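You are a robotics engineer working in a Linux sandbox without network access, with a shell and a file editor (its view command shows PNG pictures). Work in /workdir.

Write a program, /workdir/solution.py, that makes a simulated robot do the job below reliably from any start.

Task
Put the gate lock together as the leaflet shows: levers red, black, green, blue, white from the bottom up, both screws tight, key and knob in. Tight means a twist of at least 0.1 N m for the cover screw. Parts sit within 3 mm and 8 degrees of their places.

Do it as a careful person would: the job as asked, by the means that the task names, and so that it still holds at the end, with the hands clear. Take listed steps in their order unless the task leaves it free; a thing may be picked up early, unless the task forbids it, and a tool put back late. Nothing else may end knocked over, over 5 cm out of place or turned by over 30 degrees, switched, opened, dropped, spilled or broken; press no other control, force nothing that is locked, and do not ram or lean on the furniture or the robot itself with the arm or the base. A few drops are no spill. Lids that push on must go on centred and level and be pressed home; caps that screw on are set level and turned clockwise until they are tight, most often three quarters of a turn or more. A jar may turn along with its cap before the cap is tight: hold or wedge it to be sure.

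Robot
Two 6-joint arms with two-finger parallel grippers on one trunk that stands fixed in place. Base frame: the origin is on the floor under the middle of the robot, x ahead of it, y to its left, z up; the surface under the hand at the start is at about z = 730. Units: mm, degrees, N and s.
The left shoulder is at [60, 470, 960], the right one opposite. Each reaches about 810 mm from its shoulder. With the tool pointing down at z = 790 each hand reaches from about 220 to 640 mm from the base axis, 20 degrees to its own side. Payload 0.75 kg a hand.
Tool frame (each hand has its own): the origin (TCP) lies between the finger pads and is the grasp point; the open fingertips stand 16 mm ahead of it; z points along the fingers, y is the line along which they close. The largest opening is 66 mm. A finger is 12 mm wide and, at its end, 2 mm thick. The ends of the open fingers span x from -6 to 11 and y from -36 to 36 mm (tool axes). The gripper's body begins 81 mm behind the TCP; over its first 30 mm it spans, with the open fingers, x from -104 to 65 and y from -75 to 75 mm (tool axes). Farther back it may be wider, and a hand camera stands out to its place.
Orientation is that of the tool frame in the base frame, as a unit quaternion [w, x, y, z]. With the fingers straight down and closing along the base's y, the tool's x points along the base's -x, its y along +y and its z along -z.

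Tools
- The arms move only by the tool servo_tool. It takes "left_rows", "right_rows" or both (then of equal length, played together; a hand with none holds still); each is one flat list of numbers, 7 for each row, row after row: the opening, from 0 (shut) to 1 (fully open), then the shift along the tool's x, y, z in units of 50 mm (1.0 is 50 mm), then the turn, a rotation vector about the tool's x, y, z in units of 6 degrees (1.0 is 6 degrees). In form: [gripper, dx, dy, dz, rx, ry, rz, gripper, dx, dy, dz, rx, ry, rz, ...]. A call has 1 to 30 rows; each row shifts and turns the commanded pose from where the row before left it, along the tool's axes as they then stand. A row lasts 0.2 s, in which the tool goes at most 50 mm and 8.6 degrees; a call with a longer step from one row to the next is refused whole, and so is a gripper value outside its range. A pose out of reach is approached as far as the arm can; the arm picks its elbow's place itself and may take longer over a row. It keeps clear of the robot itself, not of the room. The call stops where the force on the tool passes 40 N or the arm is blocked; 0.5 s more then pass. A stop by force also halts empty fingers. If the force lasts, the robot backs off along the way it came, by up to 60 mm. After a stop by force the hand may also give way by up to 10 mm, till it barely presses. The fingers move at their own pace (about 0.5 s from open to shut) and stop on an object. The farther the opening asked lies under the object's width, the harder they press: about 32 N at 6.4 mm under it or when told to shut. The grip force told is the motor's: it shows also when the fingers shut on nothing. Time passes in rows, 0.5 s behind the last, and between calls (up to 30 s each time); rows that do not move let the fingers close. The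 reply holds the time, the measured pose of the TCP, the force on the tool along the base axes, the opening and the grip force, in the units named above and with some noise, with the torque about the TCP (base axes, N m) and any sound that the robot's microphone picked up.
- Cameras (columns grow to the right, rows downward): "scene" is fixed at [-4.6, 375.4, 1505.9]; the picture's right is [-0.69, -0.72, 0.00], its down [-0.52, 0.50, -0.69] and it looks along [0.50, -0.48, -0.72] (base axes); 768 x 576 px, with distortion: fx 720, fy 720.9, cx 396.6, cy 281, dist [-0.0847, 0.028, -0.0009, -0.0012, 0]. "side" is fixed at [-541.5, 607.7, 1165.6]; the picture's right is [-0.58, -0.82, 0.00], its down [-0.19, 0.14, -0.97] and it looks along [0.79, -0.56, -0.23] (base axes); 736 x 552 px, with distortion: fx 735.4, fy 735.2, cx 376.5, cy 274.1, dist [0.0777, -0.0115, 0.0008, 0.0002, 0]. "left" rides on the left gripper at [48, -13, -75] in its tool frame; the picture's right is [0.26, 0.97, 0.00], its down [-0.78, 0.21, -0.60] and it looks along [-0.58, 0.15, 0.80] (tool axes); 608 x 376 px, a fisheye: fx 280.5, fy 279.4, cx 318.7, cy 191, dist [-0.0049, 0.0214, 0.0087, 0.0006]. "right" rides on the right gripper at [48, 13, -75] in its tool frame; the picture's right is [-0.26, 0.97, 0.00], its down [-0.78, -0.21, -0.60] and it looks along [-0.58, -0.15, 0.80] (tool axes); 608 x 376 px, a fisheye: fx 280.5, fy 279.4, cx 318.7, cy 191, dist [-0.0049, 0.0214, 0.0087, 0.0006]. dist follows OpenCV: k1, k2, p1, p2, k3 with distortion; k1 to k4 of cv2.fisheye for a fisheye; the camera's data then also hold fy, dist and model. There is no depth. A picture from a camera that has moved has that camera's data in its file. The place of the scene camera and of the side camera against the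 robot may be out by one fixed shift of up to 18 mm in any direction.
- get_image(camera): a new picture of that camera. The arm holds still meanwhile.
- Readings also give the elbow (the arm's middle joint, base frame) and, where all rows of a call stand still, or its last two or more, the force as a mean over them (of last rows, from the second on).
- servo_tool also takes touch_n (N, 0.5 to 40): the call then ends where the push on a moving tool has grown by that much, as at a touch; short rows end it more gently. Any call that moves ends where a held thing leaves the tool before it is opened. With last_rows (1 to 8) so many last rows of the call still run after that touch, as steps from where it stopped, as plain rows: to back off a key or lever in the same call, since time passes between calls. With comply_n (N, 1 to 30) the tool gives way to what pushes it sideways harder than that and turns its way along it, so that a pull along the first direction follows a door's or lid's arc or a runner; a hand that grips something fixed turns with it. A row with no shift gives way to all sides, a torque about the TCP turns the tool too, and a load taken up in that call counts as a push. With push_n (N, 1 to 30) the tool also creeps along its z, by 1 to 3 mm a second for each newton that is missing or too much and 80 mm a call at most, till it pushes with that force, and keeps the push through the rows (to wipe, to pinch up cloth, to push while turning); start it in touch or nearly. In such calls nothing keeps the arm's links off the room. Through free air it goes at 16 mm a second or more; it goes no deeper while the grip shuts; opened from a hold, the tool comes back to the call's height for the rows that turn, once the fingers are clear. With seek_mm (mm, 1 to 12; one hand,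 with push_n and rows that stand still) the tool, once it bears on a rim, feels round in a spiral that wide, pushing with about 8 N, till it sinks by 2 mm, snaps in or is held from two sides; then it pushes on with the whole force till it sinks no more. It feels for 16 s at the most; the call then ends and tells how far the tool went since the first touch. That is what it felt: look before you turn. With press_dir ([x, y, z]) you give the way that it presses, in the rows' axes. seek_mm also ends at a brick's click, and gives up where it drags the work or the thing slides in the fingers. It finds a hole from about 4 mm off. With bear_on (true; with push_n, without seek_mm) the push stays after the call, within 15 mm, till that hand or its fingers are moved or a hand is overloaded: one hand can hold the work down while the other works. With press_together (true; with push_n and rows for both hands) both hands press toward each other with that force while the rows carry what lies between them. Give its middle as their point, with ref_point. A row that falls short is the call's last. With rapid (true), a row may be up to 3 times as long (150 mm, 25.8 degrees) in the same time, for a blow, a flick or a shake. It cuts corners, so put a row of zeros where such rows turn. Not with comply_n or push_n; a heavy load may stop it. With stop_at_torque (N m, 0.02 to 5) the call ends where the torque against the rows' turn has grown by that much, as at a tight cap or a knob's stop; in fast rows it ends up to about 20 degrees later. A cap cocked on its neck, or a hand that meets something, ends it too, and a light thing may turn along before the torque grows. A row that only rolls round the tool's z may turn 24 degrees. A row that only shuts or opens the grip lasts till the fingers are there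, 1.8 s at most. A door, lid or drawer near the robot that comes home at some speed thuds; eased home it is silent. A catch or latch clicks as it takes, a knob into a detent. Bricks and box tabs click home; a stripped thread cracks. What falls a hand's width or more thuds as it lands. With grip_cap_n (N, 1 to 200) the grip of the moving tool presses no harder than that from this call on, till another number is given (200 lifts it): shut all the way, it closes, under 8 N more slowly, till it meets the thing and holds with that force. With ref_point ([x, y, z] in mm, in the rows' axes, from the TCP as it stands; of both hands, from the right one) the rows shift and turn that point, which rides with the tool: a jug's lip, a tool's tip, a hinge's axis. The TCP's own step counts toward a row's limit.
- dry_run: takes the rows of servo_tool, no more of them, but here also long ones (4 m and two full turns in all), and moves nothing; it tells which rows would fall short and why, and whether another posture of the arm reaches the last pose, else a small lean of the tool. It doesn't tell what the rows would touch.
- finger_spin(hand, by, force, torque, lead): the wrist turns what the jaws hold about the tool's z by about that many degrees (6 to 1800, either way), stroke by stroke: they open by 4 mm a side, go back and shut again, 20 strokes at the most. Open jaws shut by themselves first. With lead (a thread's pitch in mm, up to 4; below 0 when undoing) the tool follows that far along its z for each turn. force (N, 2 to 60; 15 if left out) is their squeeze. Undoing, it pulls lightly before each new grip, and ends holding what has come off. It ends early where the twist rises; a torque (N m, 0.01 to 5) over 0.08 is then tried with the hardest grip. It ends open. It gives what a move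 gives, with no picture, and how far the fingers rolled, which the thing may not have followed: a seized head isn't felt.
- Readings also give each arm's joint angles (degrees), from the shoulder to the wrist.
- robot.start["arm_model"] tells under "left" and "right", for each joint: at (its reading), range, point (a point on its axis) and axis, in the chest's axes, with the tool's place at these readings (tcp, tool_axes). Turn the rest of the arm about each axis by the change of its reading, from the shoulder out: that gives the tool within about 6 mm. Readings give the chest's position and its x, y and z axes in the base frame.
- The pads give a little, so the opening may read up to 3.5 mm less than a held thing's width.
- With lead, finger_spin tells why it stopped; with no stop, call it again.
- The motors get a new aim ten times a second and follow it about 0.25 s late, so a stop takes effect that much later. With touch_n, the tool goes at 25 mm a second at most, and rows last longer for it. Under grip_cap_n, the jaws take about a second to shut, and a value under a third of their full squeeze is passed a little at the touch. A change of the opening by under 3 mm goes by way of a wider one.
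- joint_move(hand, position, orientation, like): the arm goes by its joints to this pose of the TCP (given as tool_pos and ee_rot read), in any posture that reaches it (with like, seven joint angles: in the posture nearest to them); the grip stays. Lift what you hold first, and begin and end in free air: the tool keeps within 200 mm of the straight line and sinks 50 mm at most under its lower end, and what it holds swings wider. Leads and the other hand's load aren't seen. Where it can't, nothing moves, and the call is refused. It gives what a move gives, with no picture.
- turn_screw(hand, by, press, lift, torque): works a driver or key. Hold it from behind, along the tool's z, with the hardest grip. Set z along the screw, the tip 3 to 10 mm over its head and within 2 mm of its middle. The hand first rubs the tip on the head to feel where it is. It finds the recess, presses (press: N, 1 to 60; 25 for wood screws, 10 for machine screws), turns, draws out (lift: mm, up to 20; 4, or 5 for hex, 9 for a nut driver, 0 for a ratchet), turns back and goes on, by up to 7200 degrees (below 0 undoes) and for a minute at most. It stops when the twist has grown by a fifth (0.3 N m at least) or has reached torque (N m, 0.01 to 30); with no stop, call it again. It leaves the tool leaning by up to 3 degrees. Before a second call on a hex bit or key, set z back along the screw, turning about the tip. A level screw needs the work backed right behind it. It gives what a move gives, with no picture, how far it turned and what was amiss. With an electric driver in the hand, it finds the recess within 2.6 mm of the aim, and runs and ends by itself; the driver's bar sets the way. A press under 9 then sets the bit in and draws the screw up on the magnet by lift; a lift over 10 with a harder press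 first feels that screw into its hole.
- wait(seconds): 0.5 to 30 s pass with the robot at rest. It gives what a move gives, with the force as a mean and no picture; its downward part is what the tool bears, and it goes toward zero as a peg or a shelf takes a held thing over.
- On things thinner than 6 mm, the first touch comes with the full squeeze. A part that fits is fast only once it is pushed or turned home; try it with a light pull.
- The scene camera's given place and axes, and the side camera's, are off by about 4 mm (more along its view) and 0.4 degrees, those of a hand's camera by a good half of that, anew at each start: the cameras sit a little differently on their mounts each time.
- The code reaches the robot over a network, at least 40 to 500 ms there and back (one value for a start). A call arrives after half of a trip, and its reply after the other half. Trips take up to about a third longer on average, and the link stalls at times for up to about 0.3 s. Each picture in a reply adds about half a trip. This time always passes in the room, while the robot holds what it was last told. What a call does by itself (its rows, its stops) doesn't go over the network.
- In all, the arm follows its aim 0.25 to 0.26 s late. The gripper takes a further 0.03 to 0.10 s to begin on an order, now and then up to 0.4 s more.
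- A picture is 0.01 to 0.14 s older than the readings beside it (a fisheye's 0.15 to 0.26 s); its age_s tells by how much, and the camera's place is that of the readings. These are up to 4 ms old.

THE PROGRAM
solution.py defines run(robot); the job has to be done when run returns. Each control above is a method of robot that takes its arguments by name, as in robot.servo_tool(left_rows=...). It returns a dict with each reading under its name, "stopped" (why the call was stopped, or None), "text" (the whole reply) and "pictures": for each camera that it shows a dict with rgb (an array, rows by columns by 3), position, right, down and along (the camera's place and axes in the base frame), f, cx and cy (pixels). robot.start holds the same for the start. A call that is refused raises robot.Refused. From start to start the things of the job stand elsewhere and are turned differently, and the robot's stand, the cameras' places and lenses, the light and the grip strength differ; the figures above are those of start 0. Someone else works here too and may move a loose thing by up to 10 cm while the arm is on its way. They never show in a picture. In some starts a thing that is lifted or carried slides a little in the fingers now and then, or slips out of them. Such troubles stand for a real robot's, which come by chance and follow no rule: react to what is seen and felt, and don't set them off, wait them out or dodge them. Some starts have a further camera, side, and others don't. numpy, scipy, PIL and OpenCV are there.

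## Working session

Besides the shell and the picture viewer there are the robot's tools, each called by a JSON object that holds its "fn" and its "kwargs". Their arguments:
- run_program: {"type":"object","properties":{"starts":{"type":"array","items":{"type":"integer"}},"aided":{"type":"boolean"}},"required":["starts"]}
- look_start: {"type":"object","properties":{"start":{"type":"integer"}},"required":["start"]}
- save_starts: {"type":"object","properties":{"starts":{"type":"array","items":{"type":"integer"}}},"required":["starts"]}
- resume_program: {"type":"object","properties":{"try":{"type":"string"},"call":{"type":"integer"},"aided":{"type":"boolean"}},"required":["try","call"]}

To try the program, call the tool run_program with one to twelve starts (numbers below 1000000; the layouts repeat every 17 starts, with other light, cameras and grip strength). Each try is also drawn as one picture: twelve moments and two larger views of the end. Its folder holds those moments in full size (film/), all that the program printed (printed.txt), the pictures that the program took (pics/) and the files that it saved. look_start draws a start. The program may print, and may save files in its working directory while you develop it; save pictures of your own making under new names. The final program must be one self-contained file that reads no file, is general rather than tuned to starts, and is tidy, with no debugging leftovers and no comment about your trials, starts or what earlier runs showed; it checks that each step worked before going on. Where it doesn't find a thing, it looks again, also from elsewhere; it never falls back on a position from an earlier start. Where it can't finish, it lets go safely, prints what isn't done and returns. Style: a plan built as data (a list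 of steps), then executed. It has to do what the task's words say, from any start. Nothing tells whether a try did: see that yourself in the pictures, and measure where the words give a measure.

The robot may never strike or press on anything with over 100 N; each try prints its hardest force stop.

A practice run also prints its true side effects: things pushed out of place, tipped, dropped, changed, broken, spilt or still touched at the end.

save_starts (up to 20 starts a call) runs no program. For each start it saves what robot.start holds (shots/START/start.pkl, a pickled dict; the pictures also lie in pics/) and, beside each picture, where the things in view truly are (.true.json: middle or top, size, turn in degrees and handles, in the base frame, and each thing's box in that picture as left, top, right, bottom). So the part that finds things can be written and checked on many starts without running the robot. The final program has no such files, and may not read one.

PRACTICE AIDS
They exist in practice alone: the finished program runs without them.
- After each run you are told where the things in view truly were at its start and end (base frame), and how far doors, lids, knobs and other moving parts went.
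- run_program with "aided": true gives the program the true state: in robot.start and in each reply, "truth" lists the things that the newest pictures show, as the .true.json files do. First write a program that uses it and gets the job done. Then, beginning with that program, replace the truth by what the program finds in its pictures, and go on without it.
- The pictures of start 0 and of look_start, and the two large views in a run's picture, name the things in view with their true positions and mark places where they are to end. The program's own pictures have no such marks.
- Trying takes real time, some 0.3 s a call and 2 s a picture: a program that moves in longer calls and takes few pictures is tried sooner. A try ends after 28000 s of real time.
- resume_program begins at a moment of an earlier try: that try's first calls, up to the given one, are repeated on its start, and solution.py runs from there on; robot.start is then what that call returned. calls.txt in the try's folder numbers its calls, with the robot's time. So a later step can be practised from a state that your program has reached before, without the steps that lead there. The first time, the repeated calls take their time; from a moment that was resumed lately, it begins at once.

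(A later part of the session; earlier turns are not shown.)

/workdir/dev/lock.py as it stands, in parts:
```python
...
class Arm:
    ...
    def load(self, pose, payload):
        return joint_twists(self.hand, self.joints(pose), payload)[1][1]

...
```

```bash
cd /workdir; for d in runs/013* runs/014* runs/035*; do echo $d $(stat -c '%y' $d/printed.txt | cut -c12-19) $(ls $d/pics | wc -l); done; R=runs/035_start1; ls -la --time-style=full-iso $R | cut -c30-70,77- | head -30; ls $R/pics | wc -l; sed -n '/STEP 1/,/STEP 2/p;/STEP 5/,/SETBACK 186/p' $R/dbg.txt | cut -c1-170
```

```text
runs/013_start2 15:23:01 26
runs/013_start3 15:23:01 26
runs/013_start4 15:23:44 26
runs/013_start5 15:23:01 26
runs/013_start6 15:23:41 26
runs/013_start7 15:23:02 26
runs/013_start8 15:23:44 26
runs/013_start9 15:23:44 26
runs/014_start10 15:25:10 26
runs/014_start11 15:25:09 26
runs/014_start12 15:25:09 26
runs/014_start13 15:25:56 26
runs/014_start14 15:25:55 26
runs/014_start15 15:25:56 26
runs/014_start16 15:25:10 26
runs/035_start1 19:01:34 94

 4096 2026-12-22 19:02:06.354093852 +0000
 4096 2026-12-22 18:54:28.386114419 +0000
42459 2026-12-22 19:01:34.878095266 +0000.pkl
 4251 1970-01-01 00:00:00.000000000 +0000.txt
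 2216 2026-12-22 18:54:29.436582561 +0000kl
96338 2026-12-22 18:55:35.286111415 +0000kl
00616 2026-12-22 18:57:02.246107510 +0000kl
02519 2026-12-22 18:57:41.810105733 +0000kl
04922 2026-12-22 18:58:54.626102463 +0000kl
08111 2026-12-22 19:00:26.274098347 +0000kl
09402 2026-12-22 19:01:28.970095531 +0000pkl
12149 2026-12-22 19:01:28.926095533 +0000xt
 4096 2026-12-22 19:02:06.342093853 +0000
97338 1970-01-01 00:00:00.000000000 +0000png
18645 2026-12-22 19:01:34.894095265 +0000pkl
 4096 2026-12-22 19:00:54.516188000 +0000
  274 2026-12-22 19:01:34.894095265 +0000ed.txt
00994 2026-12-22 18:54:28.390114419 +0000ion.py
25179 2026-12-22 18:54:29.406114373 +0000.pkl
94
STEP 1 put the bolt in call 20 t 29.0
  move right lean 10 w 25 cost 2.3 True [ 361.74 -249.03  730.  ] [406.74 -93.58 734.  ]
   #0 c22 BOLT 0.73/453 [ 1.77 -0.4  -2.91  0.11 -0.26 -0.06]
  approach 5 [ 1.07 -0.65  0.82] [-0.23 -0.14  0.19]
  reach [ 0.2 -0.6 -0.2]
  grip right 0 -> 25.8 32.8
   #1 c29 BOLT 0.74/460 [ 0.99 -0.54 -0.42  0.07 -0.51  0.01]
   #2 c29 BOLT 0.74/462 [ 1.01 -0.54 -0.45  0.05 -0.5   0.01]
  move right lean 11 w 25 cost 1.2 True [ 361.6  -247.05  769.31] [406.74 -93.58 734.  ]
   #3 c31 BOLT 0.70/434 [ 0.58  0.02 -0.36 -0.13 -0.31 -0.08]
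   #4 c31 BOLT 0.71/441 [ 0.59  0.03 -0.37 -0.15 -0.32 -0.1 ]
   #5 c31 CASE 0.87/1026 [ 0.44 -1.27  1.28  0.09 -0.06  0.03]
  approach 44 [ 0.29 -0.16  0.56] [-0.04  0.17 -0.  ]
   #6 c34 BOLT 0.69/428 [ 0.02  0.01 -0.04 -0.06  0.06 -0.01]
   #7 c34 BOLT 0.69/430 [ 0.01  0.01 -0.01 -0.04  0.03 -0.  ]
   #8 c34 CASE 0.86/993 [ 0.13 -0.1  -0.26  0.01  0.06 -0.03]
  approach 41 [ 0.51 -0.1   0.75] [ 0.01 -0.04  0.1 ]
  approach 38.5 [-0.39 -0.28 -0.95] [0.04 0.01 0.11]
  press (3, np.float64(37.54618179765737)) {} [  0.17  -0.17 -34.17] [ 0.5  0.  -2.6] ['time: 84.2']
  press (3, np.float64(3.379199818120128)) {} [ 0.26  0.2  -3.16] [-1.4 -1.2  2.8] ['time: 85.5']
  lower [ 0.04 -0.25  0.22] [-1.4 -1.2  2.8]
   #9 c39 BOLT 0.68/418 [-0.02  0.03 -0.03 -0.11 -0.15 -0.09]
   #10 c39 BOLT 0.68/424 [-0.02  0.03 -0.02 -0.09 -0.16 -0.08]
   #11 c39 CASE 0.80/741 [-0.02  0.02  0.07 -0.31  0.02  0.  ]
  approach 2.5 [-1.11 -0.78  2.18] [ 0.05 -0.08  0.06]
  press (3, np.float64(4.67987747342022)) {} [ 0.07  0.38 -2.28] [-5.9 -4.3  2.5] ['time: 91.2']
  press (3, np.float64(2.3968545036673277)) {} [0.19 0.09 0.01] [-5.4 -4.4  0.5] ['time: 92.3']
  lower [-0.85 -0.3   2.41] [-5.4 -4.4  0.5]
   #12 c46 BOLT 0.67/414 [ 0.11  0.03 -0.14 -0.18  0.33  0.1 ]
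   #13 c46 BOLT 0.65/403 [ 0.08  0.01 -0.09 -0.08  0.31  0.17]
   #14 c46 CASE 0.81/754 [ 1.11 -1.35  0.06  0.    0.    0.04]
  approach 2.5 [ 0.18 -0.23  0.34] [-0.03  0.03  0.13]
  press (3, np.float64(2.838486795004542)) {} [ 0.31 -0.18 -1.32] [-6.4 -5.6  2.9] ['time: 98.0']
  press (3, np.float64(1.5197415045873868)) {} [-0. -0. -0.] [-5.3 -4.5  1.3] ['time: 99.0']
  lower [ 0.49 -0.41  1.52] [-5.3 -4.5  1.3]
   #15 c53 BOLT 0.68/419 [-0.13 -0.03  0.17  0.07 -0.13  0.05]
   #16 c53 BOLT 0.68/422 [-0.16 -0.04  0.22  0.1  -0.15  0.07]
   #17 c53 CASE 0.80/744 [-0.1   0.22 -0.09  0.01  0.02  0.04]
  approach 2.5 [-1.31  0.49  0.37] [ 0.07  0.1  -0.06]
  press (3, np.float64(2.8693070507073344)) {} [ 0.09 -0.19 -0.1 ] [-0.6  1.7 -5.2] ['time: 104.5']
  lower [-1.22  0.29  2.77] [-0.6  1.7 -5.2]
   #18 c59 BOLT 0.66/408 [ 0.02  0.01  0.04 -0.18  0.07 -0.04]
   #19 c59 BOLT 0.67/408 [ 0.    0.01  0.05 -0.17  0.07 -0.04]
   #20 c59 CASE 0.81/764 [ 1.91 -1.69  0.05 -0.01  0.01  0.06]
  approach 2.5 [ 0.58 -0.26  0.28] [-0.17 -0.03  0.05]
  press (3, np.float64(2.7832812629367254)) {} [-0.01  0.09 -0.5 ] [-5.  -5.   5.3] ['time: 110.1']
  lower [ 0.57 -0.17  2.28] [-5.  -5.   5.3]
  grip right 30.4 -> 30.7 0.1
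   #21 c67 CASE 0.83/985 [-0.62  1.91  0.44  0.29 -0.1   0.73]
   #22 c67 BOLT 0.73/442 [ 0.36 -0.85 -3.25  0.39 -0.34 -0.03]
  TRUE 1 bolt [-1.3 -0.5  0.   0. ]
STEP 2 put the ring in call 67 t 113.5
STEP 5 put the green lever in call 163 t 235.3
  move left lean 14 w 30 cost 2.8 True [499.07 218.86 744.  ] [400.39 -25.04 745.99]
   #74 c165 green lever 0.68/687 [ 0.14 -0.4   0.64  0.28  0.21  0.44]
  approach 5 [-1.64 -1.05 -1.26] [ 0.08 -0.02  0.1 ]
  reach [ 0.91 -1.19  1.54]
  grip left 0 -> 28.9 33.1
   #75 c174 green lever 0.66/642 [-0.45  0.18  0.66  0.07 -0.6   0.43]
   #76 c174 green lever 0.66/639 [-0.47  0.19  0.72  0.05 -0.63  0.44]
  move left lean 14 w 30 cost 1.0 True [497.79 219.55 785.65] [400.39 -25.04 745.99]
   #77 c176 green lever 0.62/606 [ 0.17  0.01 -0.13 -0.21 -0.12  0.03]
   #78 c176 green lever 0.62/606 [ 0.17  0.01 -0.13 -0.23 -0.11  0.03]
   #79 c176 CASE 0.67/1190 [ 0.85  1.29 -0.61  0.25 -0.24  0.11]
  approach 33.3 [ 2.06 -0.14  0.46] [-0.14 -0.22 -0.5 ]
   #80 c179 green lever 0.63/611 [ 0.   -0.   -0.05 -0.19  0.05  0.01]
   #81 c179 green lever 0.63/613 [ 0.01 -0.   -0.06 -0.17  0.06 -0.  ]
   #82 c179 CASE 0.63/1129 [-0.24 -1.24 -0.4  -0.36  0.07 -0.15]
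  approach 30.3 [-0.65  1.48 -4.59] [ 0.38  0.68 -0.13]
  approach 27.8 [0.39 0.31 0.25] [-0.04  0.08 -0.22]
  press (3, np.float64(27.047340065046797)) {} [ 4.89 -5.56 -5.24] [-2.6  3.9  6.1] ['time: 257.5']
  press (3, np.float64(21.80841417226918)) {} [-0.11 -0.01 -0.  ] [-1.1  1.6  3.4] ['time: 260.4']
  SETBACK 183 the arm didn't follow
  grip right 35.7 -> 35.6 0.2
  move left lean 13 w 30 cost 1.1 True [403.18 -27.74 790.27] [400.51 -25.63 744.97]
  SETBACK 186 the arm didn't follow
```

```bash
cd /workdir/dev; cat > c4.py <<'E'
import pickle,sys,glob,numpy as np
np.set_printoptions(precision=1,suppress=True,linewidth=220)
C=pickle.load(open(sorted(glob.glob(f'/workdir/runs/{sys.argv[1]}*/calls.pkl'))[-1],'rb'))
for c in C:
    if int(sys.argv[2])<=c['call']<=int(sys.argv[3]):
        a=c['aims'][-1] if len(c['aims']) else c['aim0']
        print(c['call'],c['hand'][0],len(c['aims']),c['rest'],'q',c['q'],'lag',a-c['q'],'dir',c['direction'].astype(int),'p',c['pose'][:3,3],'F',c['force'].round(),'ls',c['lagstate'][[1,2,7,8,12,13,14]])
E
python3 c4.py 035 165 187; sed -n '/STEP 3/,/STEP 5/p' ../runs/035_start1/dbg.txt | grep -v "lever 0" | cut -c1-130
```

```text
166 l 1 0 q [-27.7  40.9  83.7 -13.3  49.   70. ] lag [-1.2 -1.1 -3.8  1.1  4.7 -2.5] dir [-1  1  1 -1 -1  1] p [497.4 205.2 785.8] F [ 0. -1.  1.] ls [ 1.   0.9 -1.1 -0.8 -7.6 -7.4 25.8]
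167 l 1 0 q [-27.7  42.5  83.5 -13.5  48.2  70.6] lag [-0.7 -1.6 -3.8  1.   4.2 -2.7] dir [ 1  1  0 -1 -1  1] p [496.2 205.6 772.2] F [-2.  2.  1.] ls [ 1.   0.9 -1.1 -0.8 -6.3 -6.7 26.5]
168 l 1 0 q [-27.7  43.1  84.  -13.9  46.6  70.9] lag [-0.7 -1.5 -3.4  1.2  4.6 -2.7] dir [ 1  1  1 -1 -1  1] p [497.2 205.8 765.2] F [ 0. -0.  1.] ls [ 1.   0.9 -1.1 -0.8 -4.9 -6.9 26.6]
169 l 1 0 q [-27.6  43.6  83.5 -13.9  46.5  71. ] lag [-0.6 -1.5 -3.7  1.3  4.2 -2.6] dir [ 1  1 -1  0 -1  1] p [499.  205.3 763.1] F [-2.  0.  6.] ls [ 1.   0.9 -1.1 -0.8 -3.6 -6.8 26.8]
170 l 1 0 q [-27.5  43.6  83.6 -14.1  46.   71. ] lag [-0.7 -1.4 -3.   1.5  4.5 -2.7] dir [ 1  1  1  0 -1  0] p [500.  205.6 763. ] F [ 0.  0. 11.] ls [ 1.   0.9 -1.1 -0.8 -3.9 -6.5 26.4]
171 l 1 0 q [-27.5  43.6  83.7 -14.1  46.1  71. ] lag [-0.8 -1.4 -3.   1.6  4.9 -2.6] dir [0 1 1 1 1 0] p [499.8 205.7 763. ] F [ 2. -1.  8.] ls [ 1.   0.9 -1.1 -0.8 -6.3 -5.6 26.7]
172 l 0 1 q [-27.5  43.6  83.5 -14.1  46.6  71.2] lag [-0.8 -1.4 -2.8  1.6  4.4 -2.8] dir [0 1 1 1 1 0] p [498.7 205.9 763.1] F [-1. -0.  6.] ls [ 1.   0.9 -1.1 -0.8 -8.3 -3.1 26.4]
173 l 4 1 q [-27.6  38.9  83.1 -12.7  52.   69.4] lag [-0.8 -2.9 -4.8  1.1  5.1 -2.8] dir [ 0 -1 -1  1  1 -1] p [497.  206.5 804.9] F [ 0. -0. -2.] ls [ 1.   0.9 -1.1 -0.8 -8.3 -3.1 26.4]
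175 l 7 1 q [-55.2  55.3  49.7  -5.2  63.2  30.1] lag [ -0.2   2.3 -10.6   0.2   7.3  -1.1] dir [-1  1 -1  1  1 -1] p [397.6 -35.2 811.4] F [ 1. -1. -1.] ls [ 1.   1.  -1.1 -0.8 -5.8 -7.  27.6]
177 l 1 0 q [-54.7  56.8  48.7  -5.1  62.2  30.2] lag [ -0.2   2.7 -11.6   0.2   7.6  -1. ] dir [ 1  1 -1  1 -1  0] p [404.9 -35.2 802.4] F [-3.  4.  0.] ls [  1.    1.   -1.1  -0.8   0.2 -11.8  25.1]
178 l 1 0 q [-54.8  57.8  47.8  -5.2  61.9  29.9] lag [ -0.5   2.3 -10.8  -0.    7.4  -0.8] dir [-1  1 -1 -1 -1  0] p [404.9 -38.4 797. ] F [-3.  4.  0.] ls [  1.    1.   -1.1  -0.8  -1.6 -13.4  25.5]
180 l 1 0 q [-54.8  58.8  47.4  -5.7  62.7  30.6] lag [-0.4  1.7 -9.4 -0.1  6.9 -1.1] dir [-1  1  1 -1  0  1] p [401.1 -36.7 788.6] F [-2.  4. -1.] ls [  1.    1.   -1.1  -0.9  -3.1 -12.3  25.8]
181 l 1 0 q [-54.9  58.3  47.9  -5.7  61.9  30.5] lag [-0.3 -0.  -9.6  0.   7.1 -0.9] dir [ 0 -1  1  0 -1  1] p [402.2 -37.8 790.9] F [ 4. -5. -2.] ls [  1.    0.9  -1.1  -0.9  -3.2 -12.1  27. ]
182 l 0 13 q [-54.8  58.9  48.2  -5.7  58.8  30.7] lag [-0.3 -0.5 -9.9  0.  10.2 -1.1] dir [ 0 -1  1  0 -1  1] p [407.1 -43.4 785.7] F [-3.  4.  6.] ls [  1.    0.9  -1.1  -0.9  -3.  -12.   26.8]
183 l 0 11 q [-54.9  58.9  48.2  -5.7  58.9  30.7] lag [ -0.2   3.  -16.    0.1  12.7  -1.3] dir [ 0 -1  1  0 -1  1] p [407.  -43.4 785.7] F [-1.  2.  3.] ls [  1.    0.9  -1.1  -0.9  -3.  -12.   26.8]
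184 l 3 1 q [-54.9  54.8  51.6  -5.7  58.8  30.5] lag [ -0.2   1.5 -16.5   0.5  12.8  -1.7] dir [ 0 -1 -1  1  1 -1] p [404.  -39.5 809.7] F [ 3. -4. -2.] ls [  1.    0.9  -1.1  -0.9  -3.  -12.   26.8]
185 r 0 1 q [ -6.8 -11.2 128.2   0.8  63.4  -6.4] lag [ 0.4 -0.4 -2.  -0.6  1.8  0.5] dir [-1 -1  1 -1  1 -1] p [ 325.8 -499.1  929.8] F [ 1.  1. -1.] ls [ 0.9  1.1 -1.4 -0.7 -5.6 -9.   5.7]
186 l 2 1 q [-54.8  56.9  51.6  -5.9  59.8  30.7] lag [ -0.3   2.3 -15.3   0.4  12.   -1.5] dir [ 0  1 -1  1  1 -1] p [398.4 -32.4 787.1] F [-4.  5.  0.] ls [  1.    0.9  -1.1  -0.9  -3.  -12.   26.8]
187 l 3 1 q [-54.9  53.2  54.4  -5.8  60.   30. ] lag [ -0.2   0.8 -15.3   0.3  12.3  -1.2] dir [ 0 -1 -1  1  1 -1] p [395.7 -29.1 810.2] F [ 4. -4. -2.] ls [  1.    0.9  -1.1  -0.9  -3.  -12.   26.8]
STEP 3 put the red lever in call 89 t 141.6
  move left lean 21 w 30 cost 2.1 True [446.94 218.5  744.  ] [400.64 -24.14 738.83]
  approach 5 [-1.02  1.2  -1.25] [0.35 0.51 0.05]
  reach [ 0.83 -0.57  1.58]
  grip left 0 -> 29.0 33.0
  move left lean 21 w 30 cost 0.8 True [447.36 217.51 787.04] [400.64 -24.14 738.83]
   #39 c102 CASE 0.65/1218 [-0.05  0.46 -0.37  0.07  0.2  -0.07]
  approach 40.5 [2.1  1.14 0.38] [-0.19 -0.07 -0.14]
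   #42 c105 CASE 0.63/1183 [ 0.91 -2.28 -0.32 -0.67 -0.12 -0.38]
  approach 37.5 [1.62 0.03 0.02] [-0.12 -0.09 -0.09]
  approach 35.0 [ 0.21  1.16 -2.04] [ 0.28  0.37 -0.22]
  approach 32.5 [-0.37 -0.4   0.64] [0.11 0.21 0.21]
  press (3, np.float64(32.140237234950405)) {} [ 4.15 -6.47 -3.76] [-0.6  1.6  3.5] ['time: 165.2']
  press (3, np.float64(28.379713152055956)) {} [ 0.01 -0.22  0.02] [-1.1  2.2  3.9] ['time: 168.7']
  lower [ 3.79 -7.09 28.39] [-1.1  2.2  3.9]
   #45 c112 CASE 0.62/1273 [-0.14  1.33  0.79  0.1   0.14  0.11]
  approach 40.5 [-1.58  1.31 -0.74] [-0.05 -0.32 -0.04]
   #48 c115 CASE 0.63/1230 [ 0.44  0.61 -0.17 -0.14 -0.16  0.07]
  approach 37.5 [-0.97 -0.24  0.01] [-0.26 -0.1  -0.01]
  approach 35.0 [-1.65  0.01 -0.97] [-0.03  0.07  0.14]
  approach 32.5 [-0.86  0.4  -1.62] [0.1  0.22 0.21]
  press (3, np.float64(29.87999675940671)) {} [  1.05  -1.22 -30.31] [-5.2  7.3  6.9] ['time: 179.5']
  lower [ 0.19 -0.82 -0.43] [-5.2  7.3  6.9]
  grip left 35 -> 34.6 0.1
   #49 c122 CASE 0.62/1409 [-0.39 -0.07 -0.29  0.19  0.12  0.02]
  TRUE 3 red lever [ 0.1  1.   0.5 -1. ]
STEP 4 put the black lever in call 122 t 183.7
  move left lean 14 w 30 cost 5.7 True [290.34 217.54 744.  ] [401.23 -24.83 742.08]
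  approach 5 [0.32 0.52 0.18] [ 0.02  0.31 -0.16]
  reach [1.5  0.01 1.05]
  grip left 0 -> 28.9 33.0
  move left lean 14 w 30 cost 1.1 True [296.75 217.41 787.62] [401.23 -24.83 742.08]
   #56 c135 CASE 0.64/1165 [ 0.5  -0.66  0.45 -0.04 -0.   -0.1 ]
  approach 36.9 [ 1.23  1.51 -0.69] [-0.02 -0.07 -0.18]
   #59 c138 CASE 0.65/1170 [-0.62  0.04 -0.7  -0.12 -0.09 -0.04]
  approach 33.9 [-0.46 -0.21  0.4 ] [-0.05  0.01 -0.21]
  approach 31.4 [0.88 0.06 1.11] [ 0.01 -0.16  0.01]
  approach 28.9 [-0.12  1.14 -1.59] [ 0.04  0.28 -0.09]
  press (3, np.float64(26.306376621605978)) {} [ 0.13 -0.69 -1.4 ] [-1.5  3.4  2.4] ['time: 207.3']
  press (3, np.float64(24.90391004187063)) {} [ 0.09 -0.18 -0.09] [-1.4  3.   3.5] ['time: 210.4']
  lower [ 0.1   0.28 24.81] [-1.4  3.   3.5]
   #62 c145 CASE 0.64/1147 [ 0.56 -0.26  0.65  0.18  0.02  0.03]
  approach 36.9 [ 1.03  0.56 -1.62] [-0.03  0.06 -0.09]
   #65 c148 CASE 0.64/1181 [ 0.54  0.77  0.13 -0.   -0.2  -0.15]
  approach 33.9 [ 0.26  0.04 -1.55] [-0.04 -0.07  0.03]
  press (3, np.float64(31.352963194245604)) {} [ 0.2  -1.6  -9.61] [-0.2  0.8  3.6] ['time: 219.3']
  press (3, np.float64(21.740442991000464)) {} [-0.1   0.1  -0.29] [-3.   4.6  5. ] ['time: 222.2']
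  lower [ 0.37 -1.47 21.45] [-3.   4.6  5. ]
   #68 c153 CASE 0.65/1218 [-0.68 -0.48  0.53  0.07  0.2   0.03]
  approach 36.9 [ 0.75 -1.02 -0.35] [-0.19 -0.04  0.14]
   #71 c156 CASE 0.64/1211 [ 0.24 -0.31 -1.58 -0.15 -0.03  0.  ]
  approach 33.9 [-0.5   0.66 -0.9 ] [0.14 0.02 0.19]
  approach 31.4 [0.01 0.78 1.1 ] [ 0.02  0.02 -0.27]
  approach 28.9 [ 0.47  0.22 -0.02] [0.04 0.08 0.01]
  press (3, np.float64(27.88120682704232)) {} [  0.67  -1.79 -27.52] [-5.3  8.9  5.5] ['time: 232.7']
  lower [ 1.14 -1.58  0.36] [-5.3  8.9  5.5]
  grip left 35 -> 34.8 0.0
   #72 c163 CASE 0.64/1406 [-0.6   0.05  0.92  0.05  0.15  0.07]
  TRUE 4 black lever [ 0.4  1.7  0.9 -1. ]
STEP 5 put the green lever in call 163 t 235.3
```

```bash
cd /workdir; ls; wc -l src/*; ls runs | tail -5; cat build.py; cat dev/harness.py
```

```text
build.py
dev
m1.png
m2.png
pics
runs
shots
solution.py
src
start0
  153 src/10_geometry.py
  131 src/20_shapes.py
   97 src/25_models.py
  197 src/30_vision.py
  225 src/50_arm.py
   74 src/55_calibration.py
  117 src/60_parts.py
  173 src/65_finding.py
  143 src/70_scene.py
  170 src/75_routes.py
  218 src/80_skills.py
  259 src/90_plan.py
 1957 total
031_start1
032_start1
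033_start1
034_start1
035_start1
import sys,glob
src=''.join(open(f).read() for f in sorted(glob.glob('/workdir/src/*.py')))
open('/workdir/dev/lock.py','w').write(src)
if sys.argv[1:]==['final']: open('/workdir/solution.py','w').write(src)
elif sys.argv[1:]:
    extra=open('/workdir/dev/harness.py').read()+open(sys.argv[1]).read()+'\n'+'\n'.join(sys.argv[2:])+'\n'
    open('/workdir/solution.py','w').write(src+'\n\n'+extra)
import pickle, sys, types, time, os, io, traceback
np.set_printoptions(precision=2,suppress=True,linewidth=200)
LOG=[]; STATE={'calls':0}
_m=types.ModuleType('solmod'); sys.modules['solmod']=_m
for _k,_v in list(globals().items()):
    if isinstance(_v,type) and _v.__module__==__name__:
        _v.__module__='solmod'; setattr(_m,_k,_v)
DBG=open('dbg.txt','w')
def dbg(*a): print(*a,file=DBG,flush=True)
class Proxy:
    def __init__(s,r): s.r=r; s.start=r.start; s.Refused=r.Refused; s.truth={}; s.note(r.start); s.t=r.start.get('time',0)
    def note(s,r):
        t=r.get('truth')
        if t is None: return
        s.last=t['things'] if isinstance(t,dict) else t
        for x in s.last:
            k=x['name']
            if k=='cover screw': k=next(n for n in ('cover screw','cover screw2','x') if n=='x' or n not in s.truth or np.linalg.norm(np.array(s.truth[n]['centre'])-x['centre'])<5)
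            o=s.truth.get(k)
            if o and k!='x' and np.linalg.norm(np.array(o['centre'])-x['centre'])>4 and k not in STATE.get('own',k): dbg('  MOVED',k,o['centre'],x['centre'],o['yaw'],x['yaw'])
            s.truth[k]=x
    def __getattr__(s,n):
        def f(**k):
            r=getattr(s.r,n)(**k); STATE['calls']+=1; s.t=r.get('time',s.t)
            if n=='get_image': s.note(r)
            if n not in('get_image','servo_tool') or r.get('stopped') or 'sound' in r.get('text',''):
                dbg('  !!',n,STATE['calls'],r.get('stopped'),[l for l in r.get('text','').split('\n') if not l.startswith(('left_','right_','chest','time'))])
            return r
        return f
def shape_name(sh):
    for k,v in globals().items():
        if v is sh: return k
    return next((t.name for t in HANDS.scene.things.values() if t.shape is sh),'?')
_search=Guess.search
def search(self,pictures,*a,**k):
    if 'keep' in k: return _search(self,pictures,*a,**k)
    f=_search(self,pictures,*a,**k)
    if len(pictures)==1 and STATE.get('log'):
        p=pictures[0]; n=shape_name(self.shape)
        LOG.append(dict(call=STATE['calls'],name=n,rgb=p.rgb,pose=p.pose,tool=p.tool,width=p.width,hand=p.arm.hand,guess=self.pose,pivot=self.pivot,sigma=self.sigma,solids=[(shape_name(a),b) for a,b in self.solids],fit=f.pose,score=f.score))
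        dbg(f'   #{len(LOG)-1} c{STATE["calls"]} {n} {f.score:.2f}/{f.support:.0f}',untwist(inv(self.pivot)@f.pose@inv(self.pose)@self.pivot))
    return f
Guess.search=search
def wrap(cls,name,after):
    g=getattr(cls,name)
    def f(self,*a,**k):
        r=g(self,*a,**k); after(self,r,*a,**k); return r
    setattr(cls,name,f)
#wrap(Hands,'close_in',lambda s,r,arm,goal:dbg('  close_in',-arm.offset_to(goal),untwist(inv(goal)@arm.pose)[3:]))
#wrap(Hands,'line_up',lambda s,r,arm,goal:dbg('  line_up',-arm.offset_to(goal)-2*arm.stride(goal),untwist(inv(goal)@arm.pose)[3:]))
wrap(Hands,'lower',lambda s,r,arm,goal,*a,**k:dbg('  lower',-arm.offset_to(goal),arm.force))
wrap(Hands,'approach',lambda s,r,arm,goal,hs:dbg('  approach',hs[-1],-arm.offset_to(raised(goal,hs[-1])),untwist(inv(goal)@arm.pose)[3:]))
wrap(Hands,'reach_for',lambda s,r,t,m:dbg('  reach',-m.arm.offset_to(t.pose@m.grasp.pose)))
_press=Arm.press
def press(s,*a,**k):
    P=s.pose; r=_press(s,*a,**k); dbg('  press',a,k,-s.offset_to(P),s.force,[l for l in s.reply['text'].split('\n') if not l.startswith(('left_','right_','chest','left j','right j'))]); return r
Arm.press=press
wrap(Planner,'next_move',lambda s,m,t,g:dbg('  move',m and f'{m.arm.hand} lean {angle(m.grasp.pose[:3,2],-UP):.0f} w {m.grasp.width:.0f} cost {m.cost:.1f} {m.final} {m.start[:3,3]} {m.goal[:3,3]}'))
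wrap(Arm,'grip',lambda s,r,o:dbg('  grip',s.hand,round(o,1),'->',s.width,s.reply[s.hand+'_finger_force']))
def checkpoint(k):
    sc=HANDS.scene
    def ref(x): return x and (x.hand if isinstance(x,Arm) else x.name)
    st=dict(calls=STATE['calls'],arms={h:{a:v for a,v in vars(x).items() if a not in('robot','held','first_picture')}|{'reply':None} for h,x in HANDS.arms.items()},
        things={n:(ref(t.holder),{a:getattr(t,a) for a in('local','landmark','last_seen','home')}|({'rests':t.rests,'wobble':t.wobble} if n=='cover' else {})) for n,t in sc.things.items()},
        sight=[(a.hand,*r) for a,*r in sc.calibration.sightings],cov=sc.calibration.covariance,extra={a:v for a,v in vars(sc).items() if a not in('arms','things','calibration','pictures')})
    import gzip; pickle.dump(st,gzip.open(f'ck{k}.pkl','wb',1))
def restore(path):
    import gzip; st=pickle.load(gzip.open(path,'rb')); sc=HANDS.scene; STATE['calls']=st['calls']
    for h,d in st['arms'].items(): vars(HANDS.arms[h]).update(d)
    for n,(holder,d) in st['things'].items():
        t=sc.things[n]; vars(t).update(d); t.holder=holder and (HANDS.arms.get(holder) or sc.things[holder])
        if holder in HANDS.arms: HANDS.arms[holder].held=t
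    sc.calibration.sightings=[(HANDS.arms[h],*r) for h,*r in st['sight']]; sc.calibration.covariance=st['cov']; vars(sc).update(st['extra'])
def truth_poses(T):
    out={}
    M={'lock case':('case',(0,0)),'dead bolt':('bolt',(0,0)),'bevelled latch':('latch',(0,-6)),'brass ward ring':('ring',(0,0)),
       'brass follower':('follower',(-2.7,0)),'lock cover plate':('cover',(0,0)),'gate key':('key',(0,0)),'brass door knob':('knob',(0,0)),
       'cover screw':('first screw',(0,0)),'cover screw2':('second screw',(0,0))}
    for c in LEVERS: M[c+'-marked lock lever']=(c+' lever',(27.5,-LEVERS[c][0]/2))
    for k,(n,o) in M.items():
        if k in T:
            t=T[k]; z=t['foot_top_z'][0] if n!='cover' else t['centre'][2]-7
            out[n]=shift(*t['centre'][:2],z)@turn('z',t['yaw'])@shift(-o[0],-o[1])
    return out
def begin(robot,resume=None):
    global HANDS,ROBOT
    ROBOT=Proxy(robot)
    if resume: ROBOT.start=pickle.load(open(os.path.dirname(resume)+'/start.pkl','rb'))
    pickle.dump(ROBOT.start,open('start.pkl','wb'))
    HANDS=Hands(ROBOT)
    if resume: restore(resume)
    return HANDS
def finish():
    pickle.dump(LOG,open('fits.pkl','wb')); print('cpu',round(time.process_time()))
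CALLS=[]
_send=Arm.send
def send(self,aims,rest=0,**o):
    a0,q0,t0=self.aim.copy(),self.q.copy(),self.robot.t
    r=_send(self,aims,rest,**o)
    CALLS.append(dict(call=STATE['calls'],hand=self.hand,aim0=a0,q0=q0,aims=np.array(aims),rest=rest,q=self.q.copy(),t0=t0,t=self.robot.t,force=self.force,held=self.held and self.held.name,stopped=r,pose=self.pose,tag=STATE.get('tag'),lagstate=self.lag.state.copy(),direction=self.direction.copy(),torque=self.reply[self.hand+'_wrist_torque']))
    return r
Arm.send=send
_finish=finish
def finish(): pickle.dump(CALLS,open('calls.pkl','wb')); _finish()

def TWISTS(t): dbg('  twists',np.array(t)*100)
wrap(Hands,'drag',lambda s,r,arm,step:dbg('  drag',step,arm.pose[:3,3],arm.force))
wrap(Scene,'find',lambda s,r,t,*a:STATE.get('log') and dbg('  find',t.name,r,r and untwist(t.pose)))
wrap(Scene,'see_turn',lambda s,r,t,p:dbg('  turn',round(heading(t.pose))))
wrap(Planner,'stance',lambda s,r,h,sw:dbg('  stance',r[0].hand,round(angle(r[1][:3,2],-UP)),round(reach(r[0].hand,h))))
def true_seat(step):
    '''true pose of the part against its seat, if the newest picture shows both'''
    name=getattr(step,'part',None); now={}
    for x in getattr(ROBOT,'last',[]): now.setdefault(x['name'],x)
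    T=truth_poses(ROBOT.truth)
    if name is None or 'case' not in T: return ''
    if 'screw' in name: return [np.round([*apply(inv(T['case']),x['centre']),x['yaw']],1) for x in ROBOT.last if x['name']=='cover screw' and x['centre'][2]>745]
    if name not in T: return '?'
    return untwist(inv(T['case']@(shift(z=29.4) if step.base=='cover' else frame())@step.seat)@T[name])[[0,1,2,5]].round(1)
TRUE={'bolt':'dead bolt','latch':'bevelled latch','ring':'brass ward ring','follower':'brass follower','cover':'lock cover plate','key':'gate key','knob':'brass door knob'}
RESUME=None; STEPS=None
def main(robot):
    H=begin(robot,RESUME)
    for k in STEPS or range(len(PLAN)):
        st=PLAN[k]; checkpoint(k); dbg('STEP',k,st,'call',STATE['calls'],'t',H.robot.t); part=getattr(st,'part','')
        STATE['own']=(TRUE.get(part),part.replace(' lever','-marked lock lever'))
        STATE['log']=k>0; c=STATE['calls']; ok=carry_out(st,H)
        r=true_seat(st); dbg('  TRUE',k,part,r)
        if not ok: print('FAILED',k,'from call',c); break
    checkpoint(99); print('end',STATE['calls'],H.robot.t)
    for arm in H.scene.arms: H.park(arm)
_recover=Hands.recover
def recover(s): dbg('  SETBACK',STATE['calls'],sys.exc_info()[1]); _recover(s)
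Hands.recover=recover

def run(robot):
    try: main(robot)
    except Setback as e: print('setback',e)
    except Exception: print(traceback.format_exc())
    finish()
```

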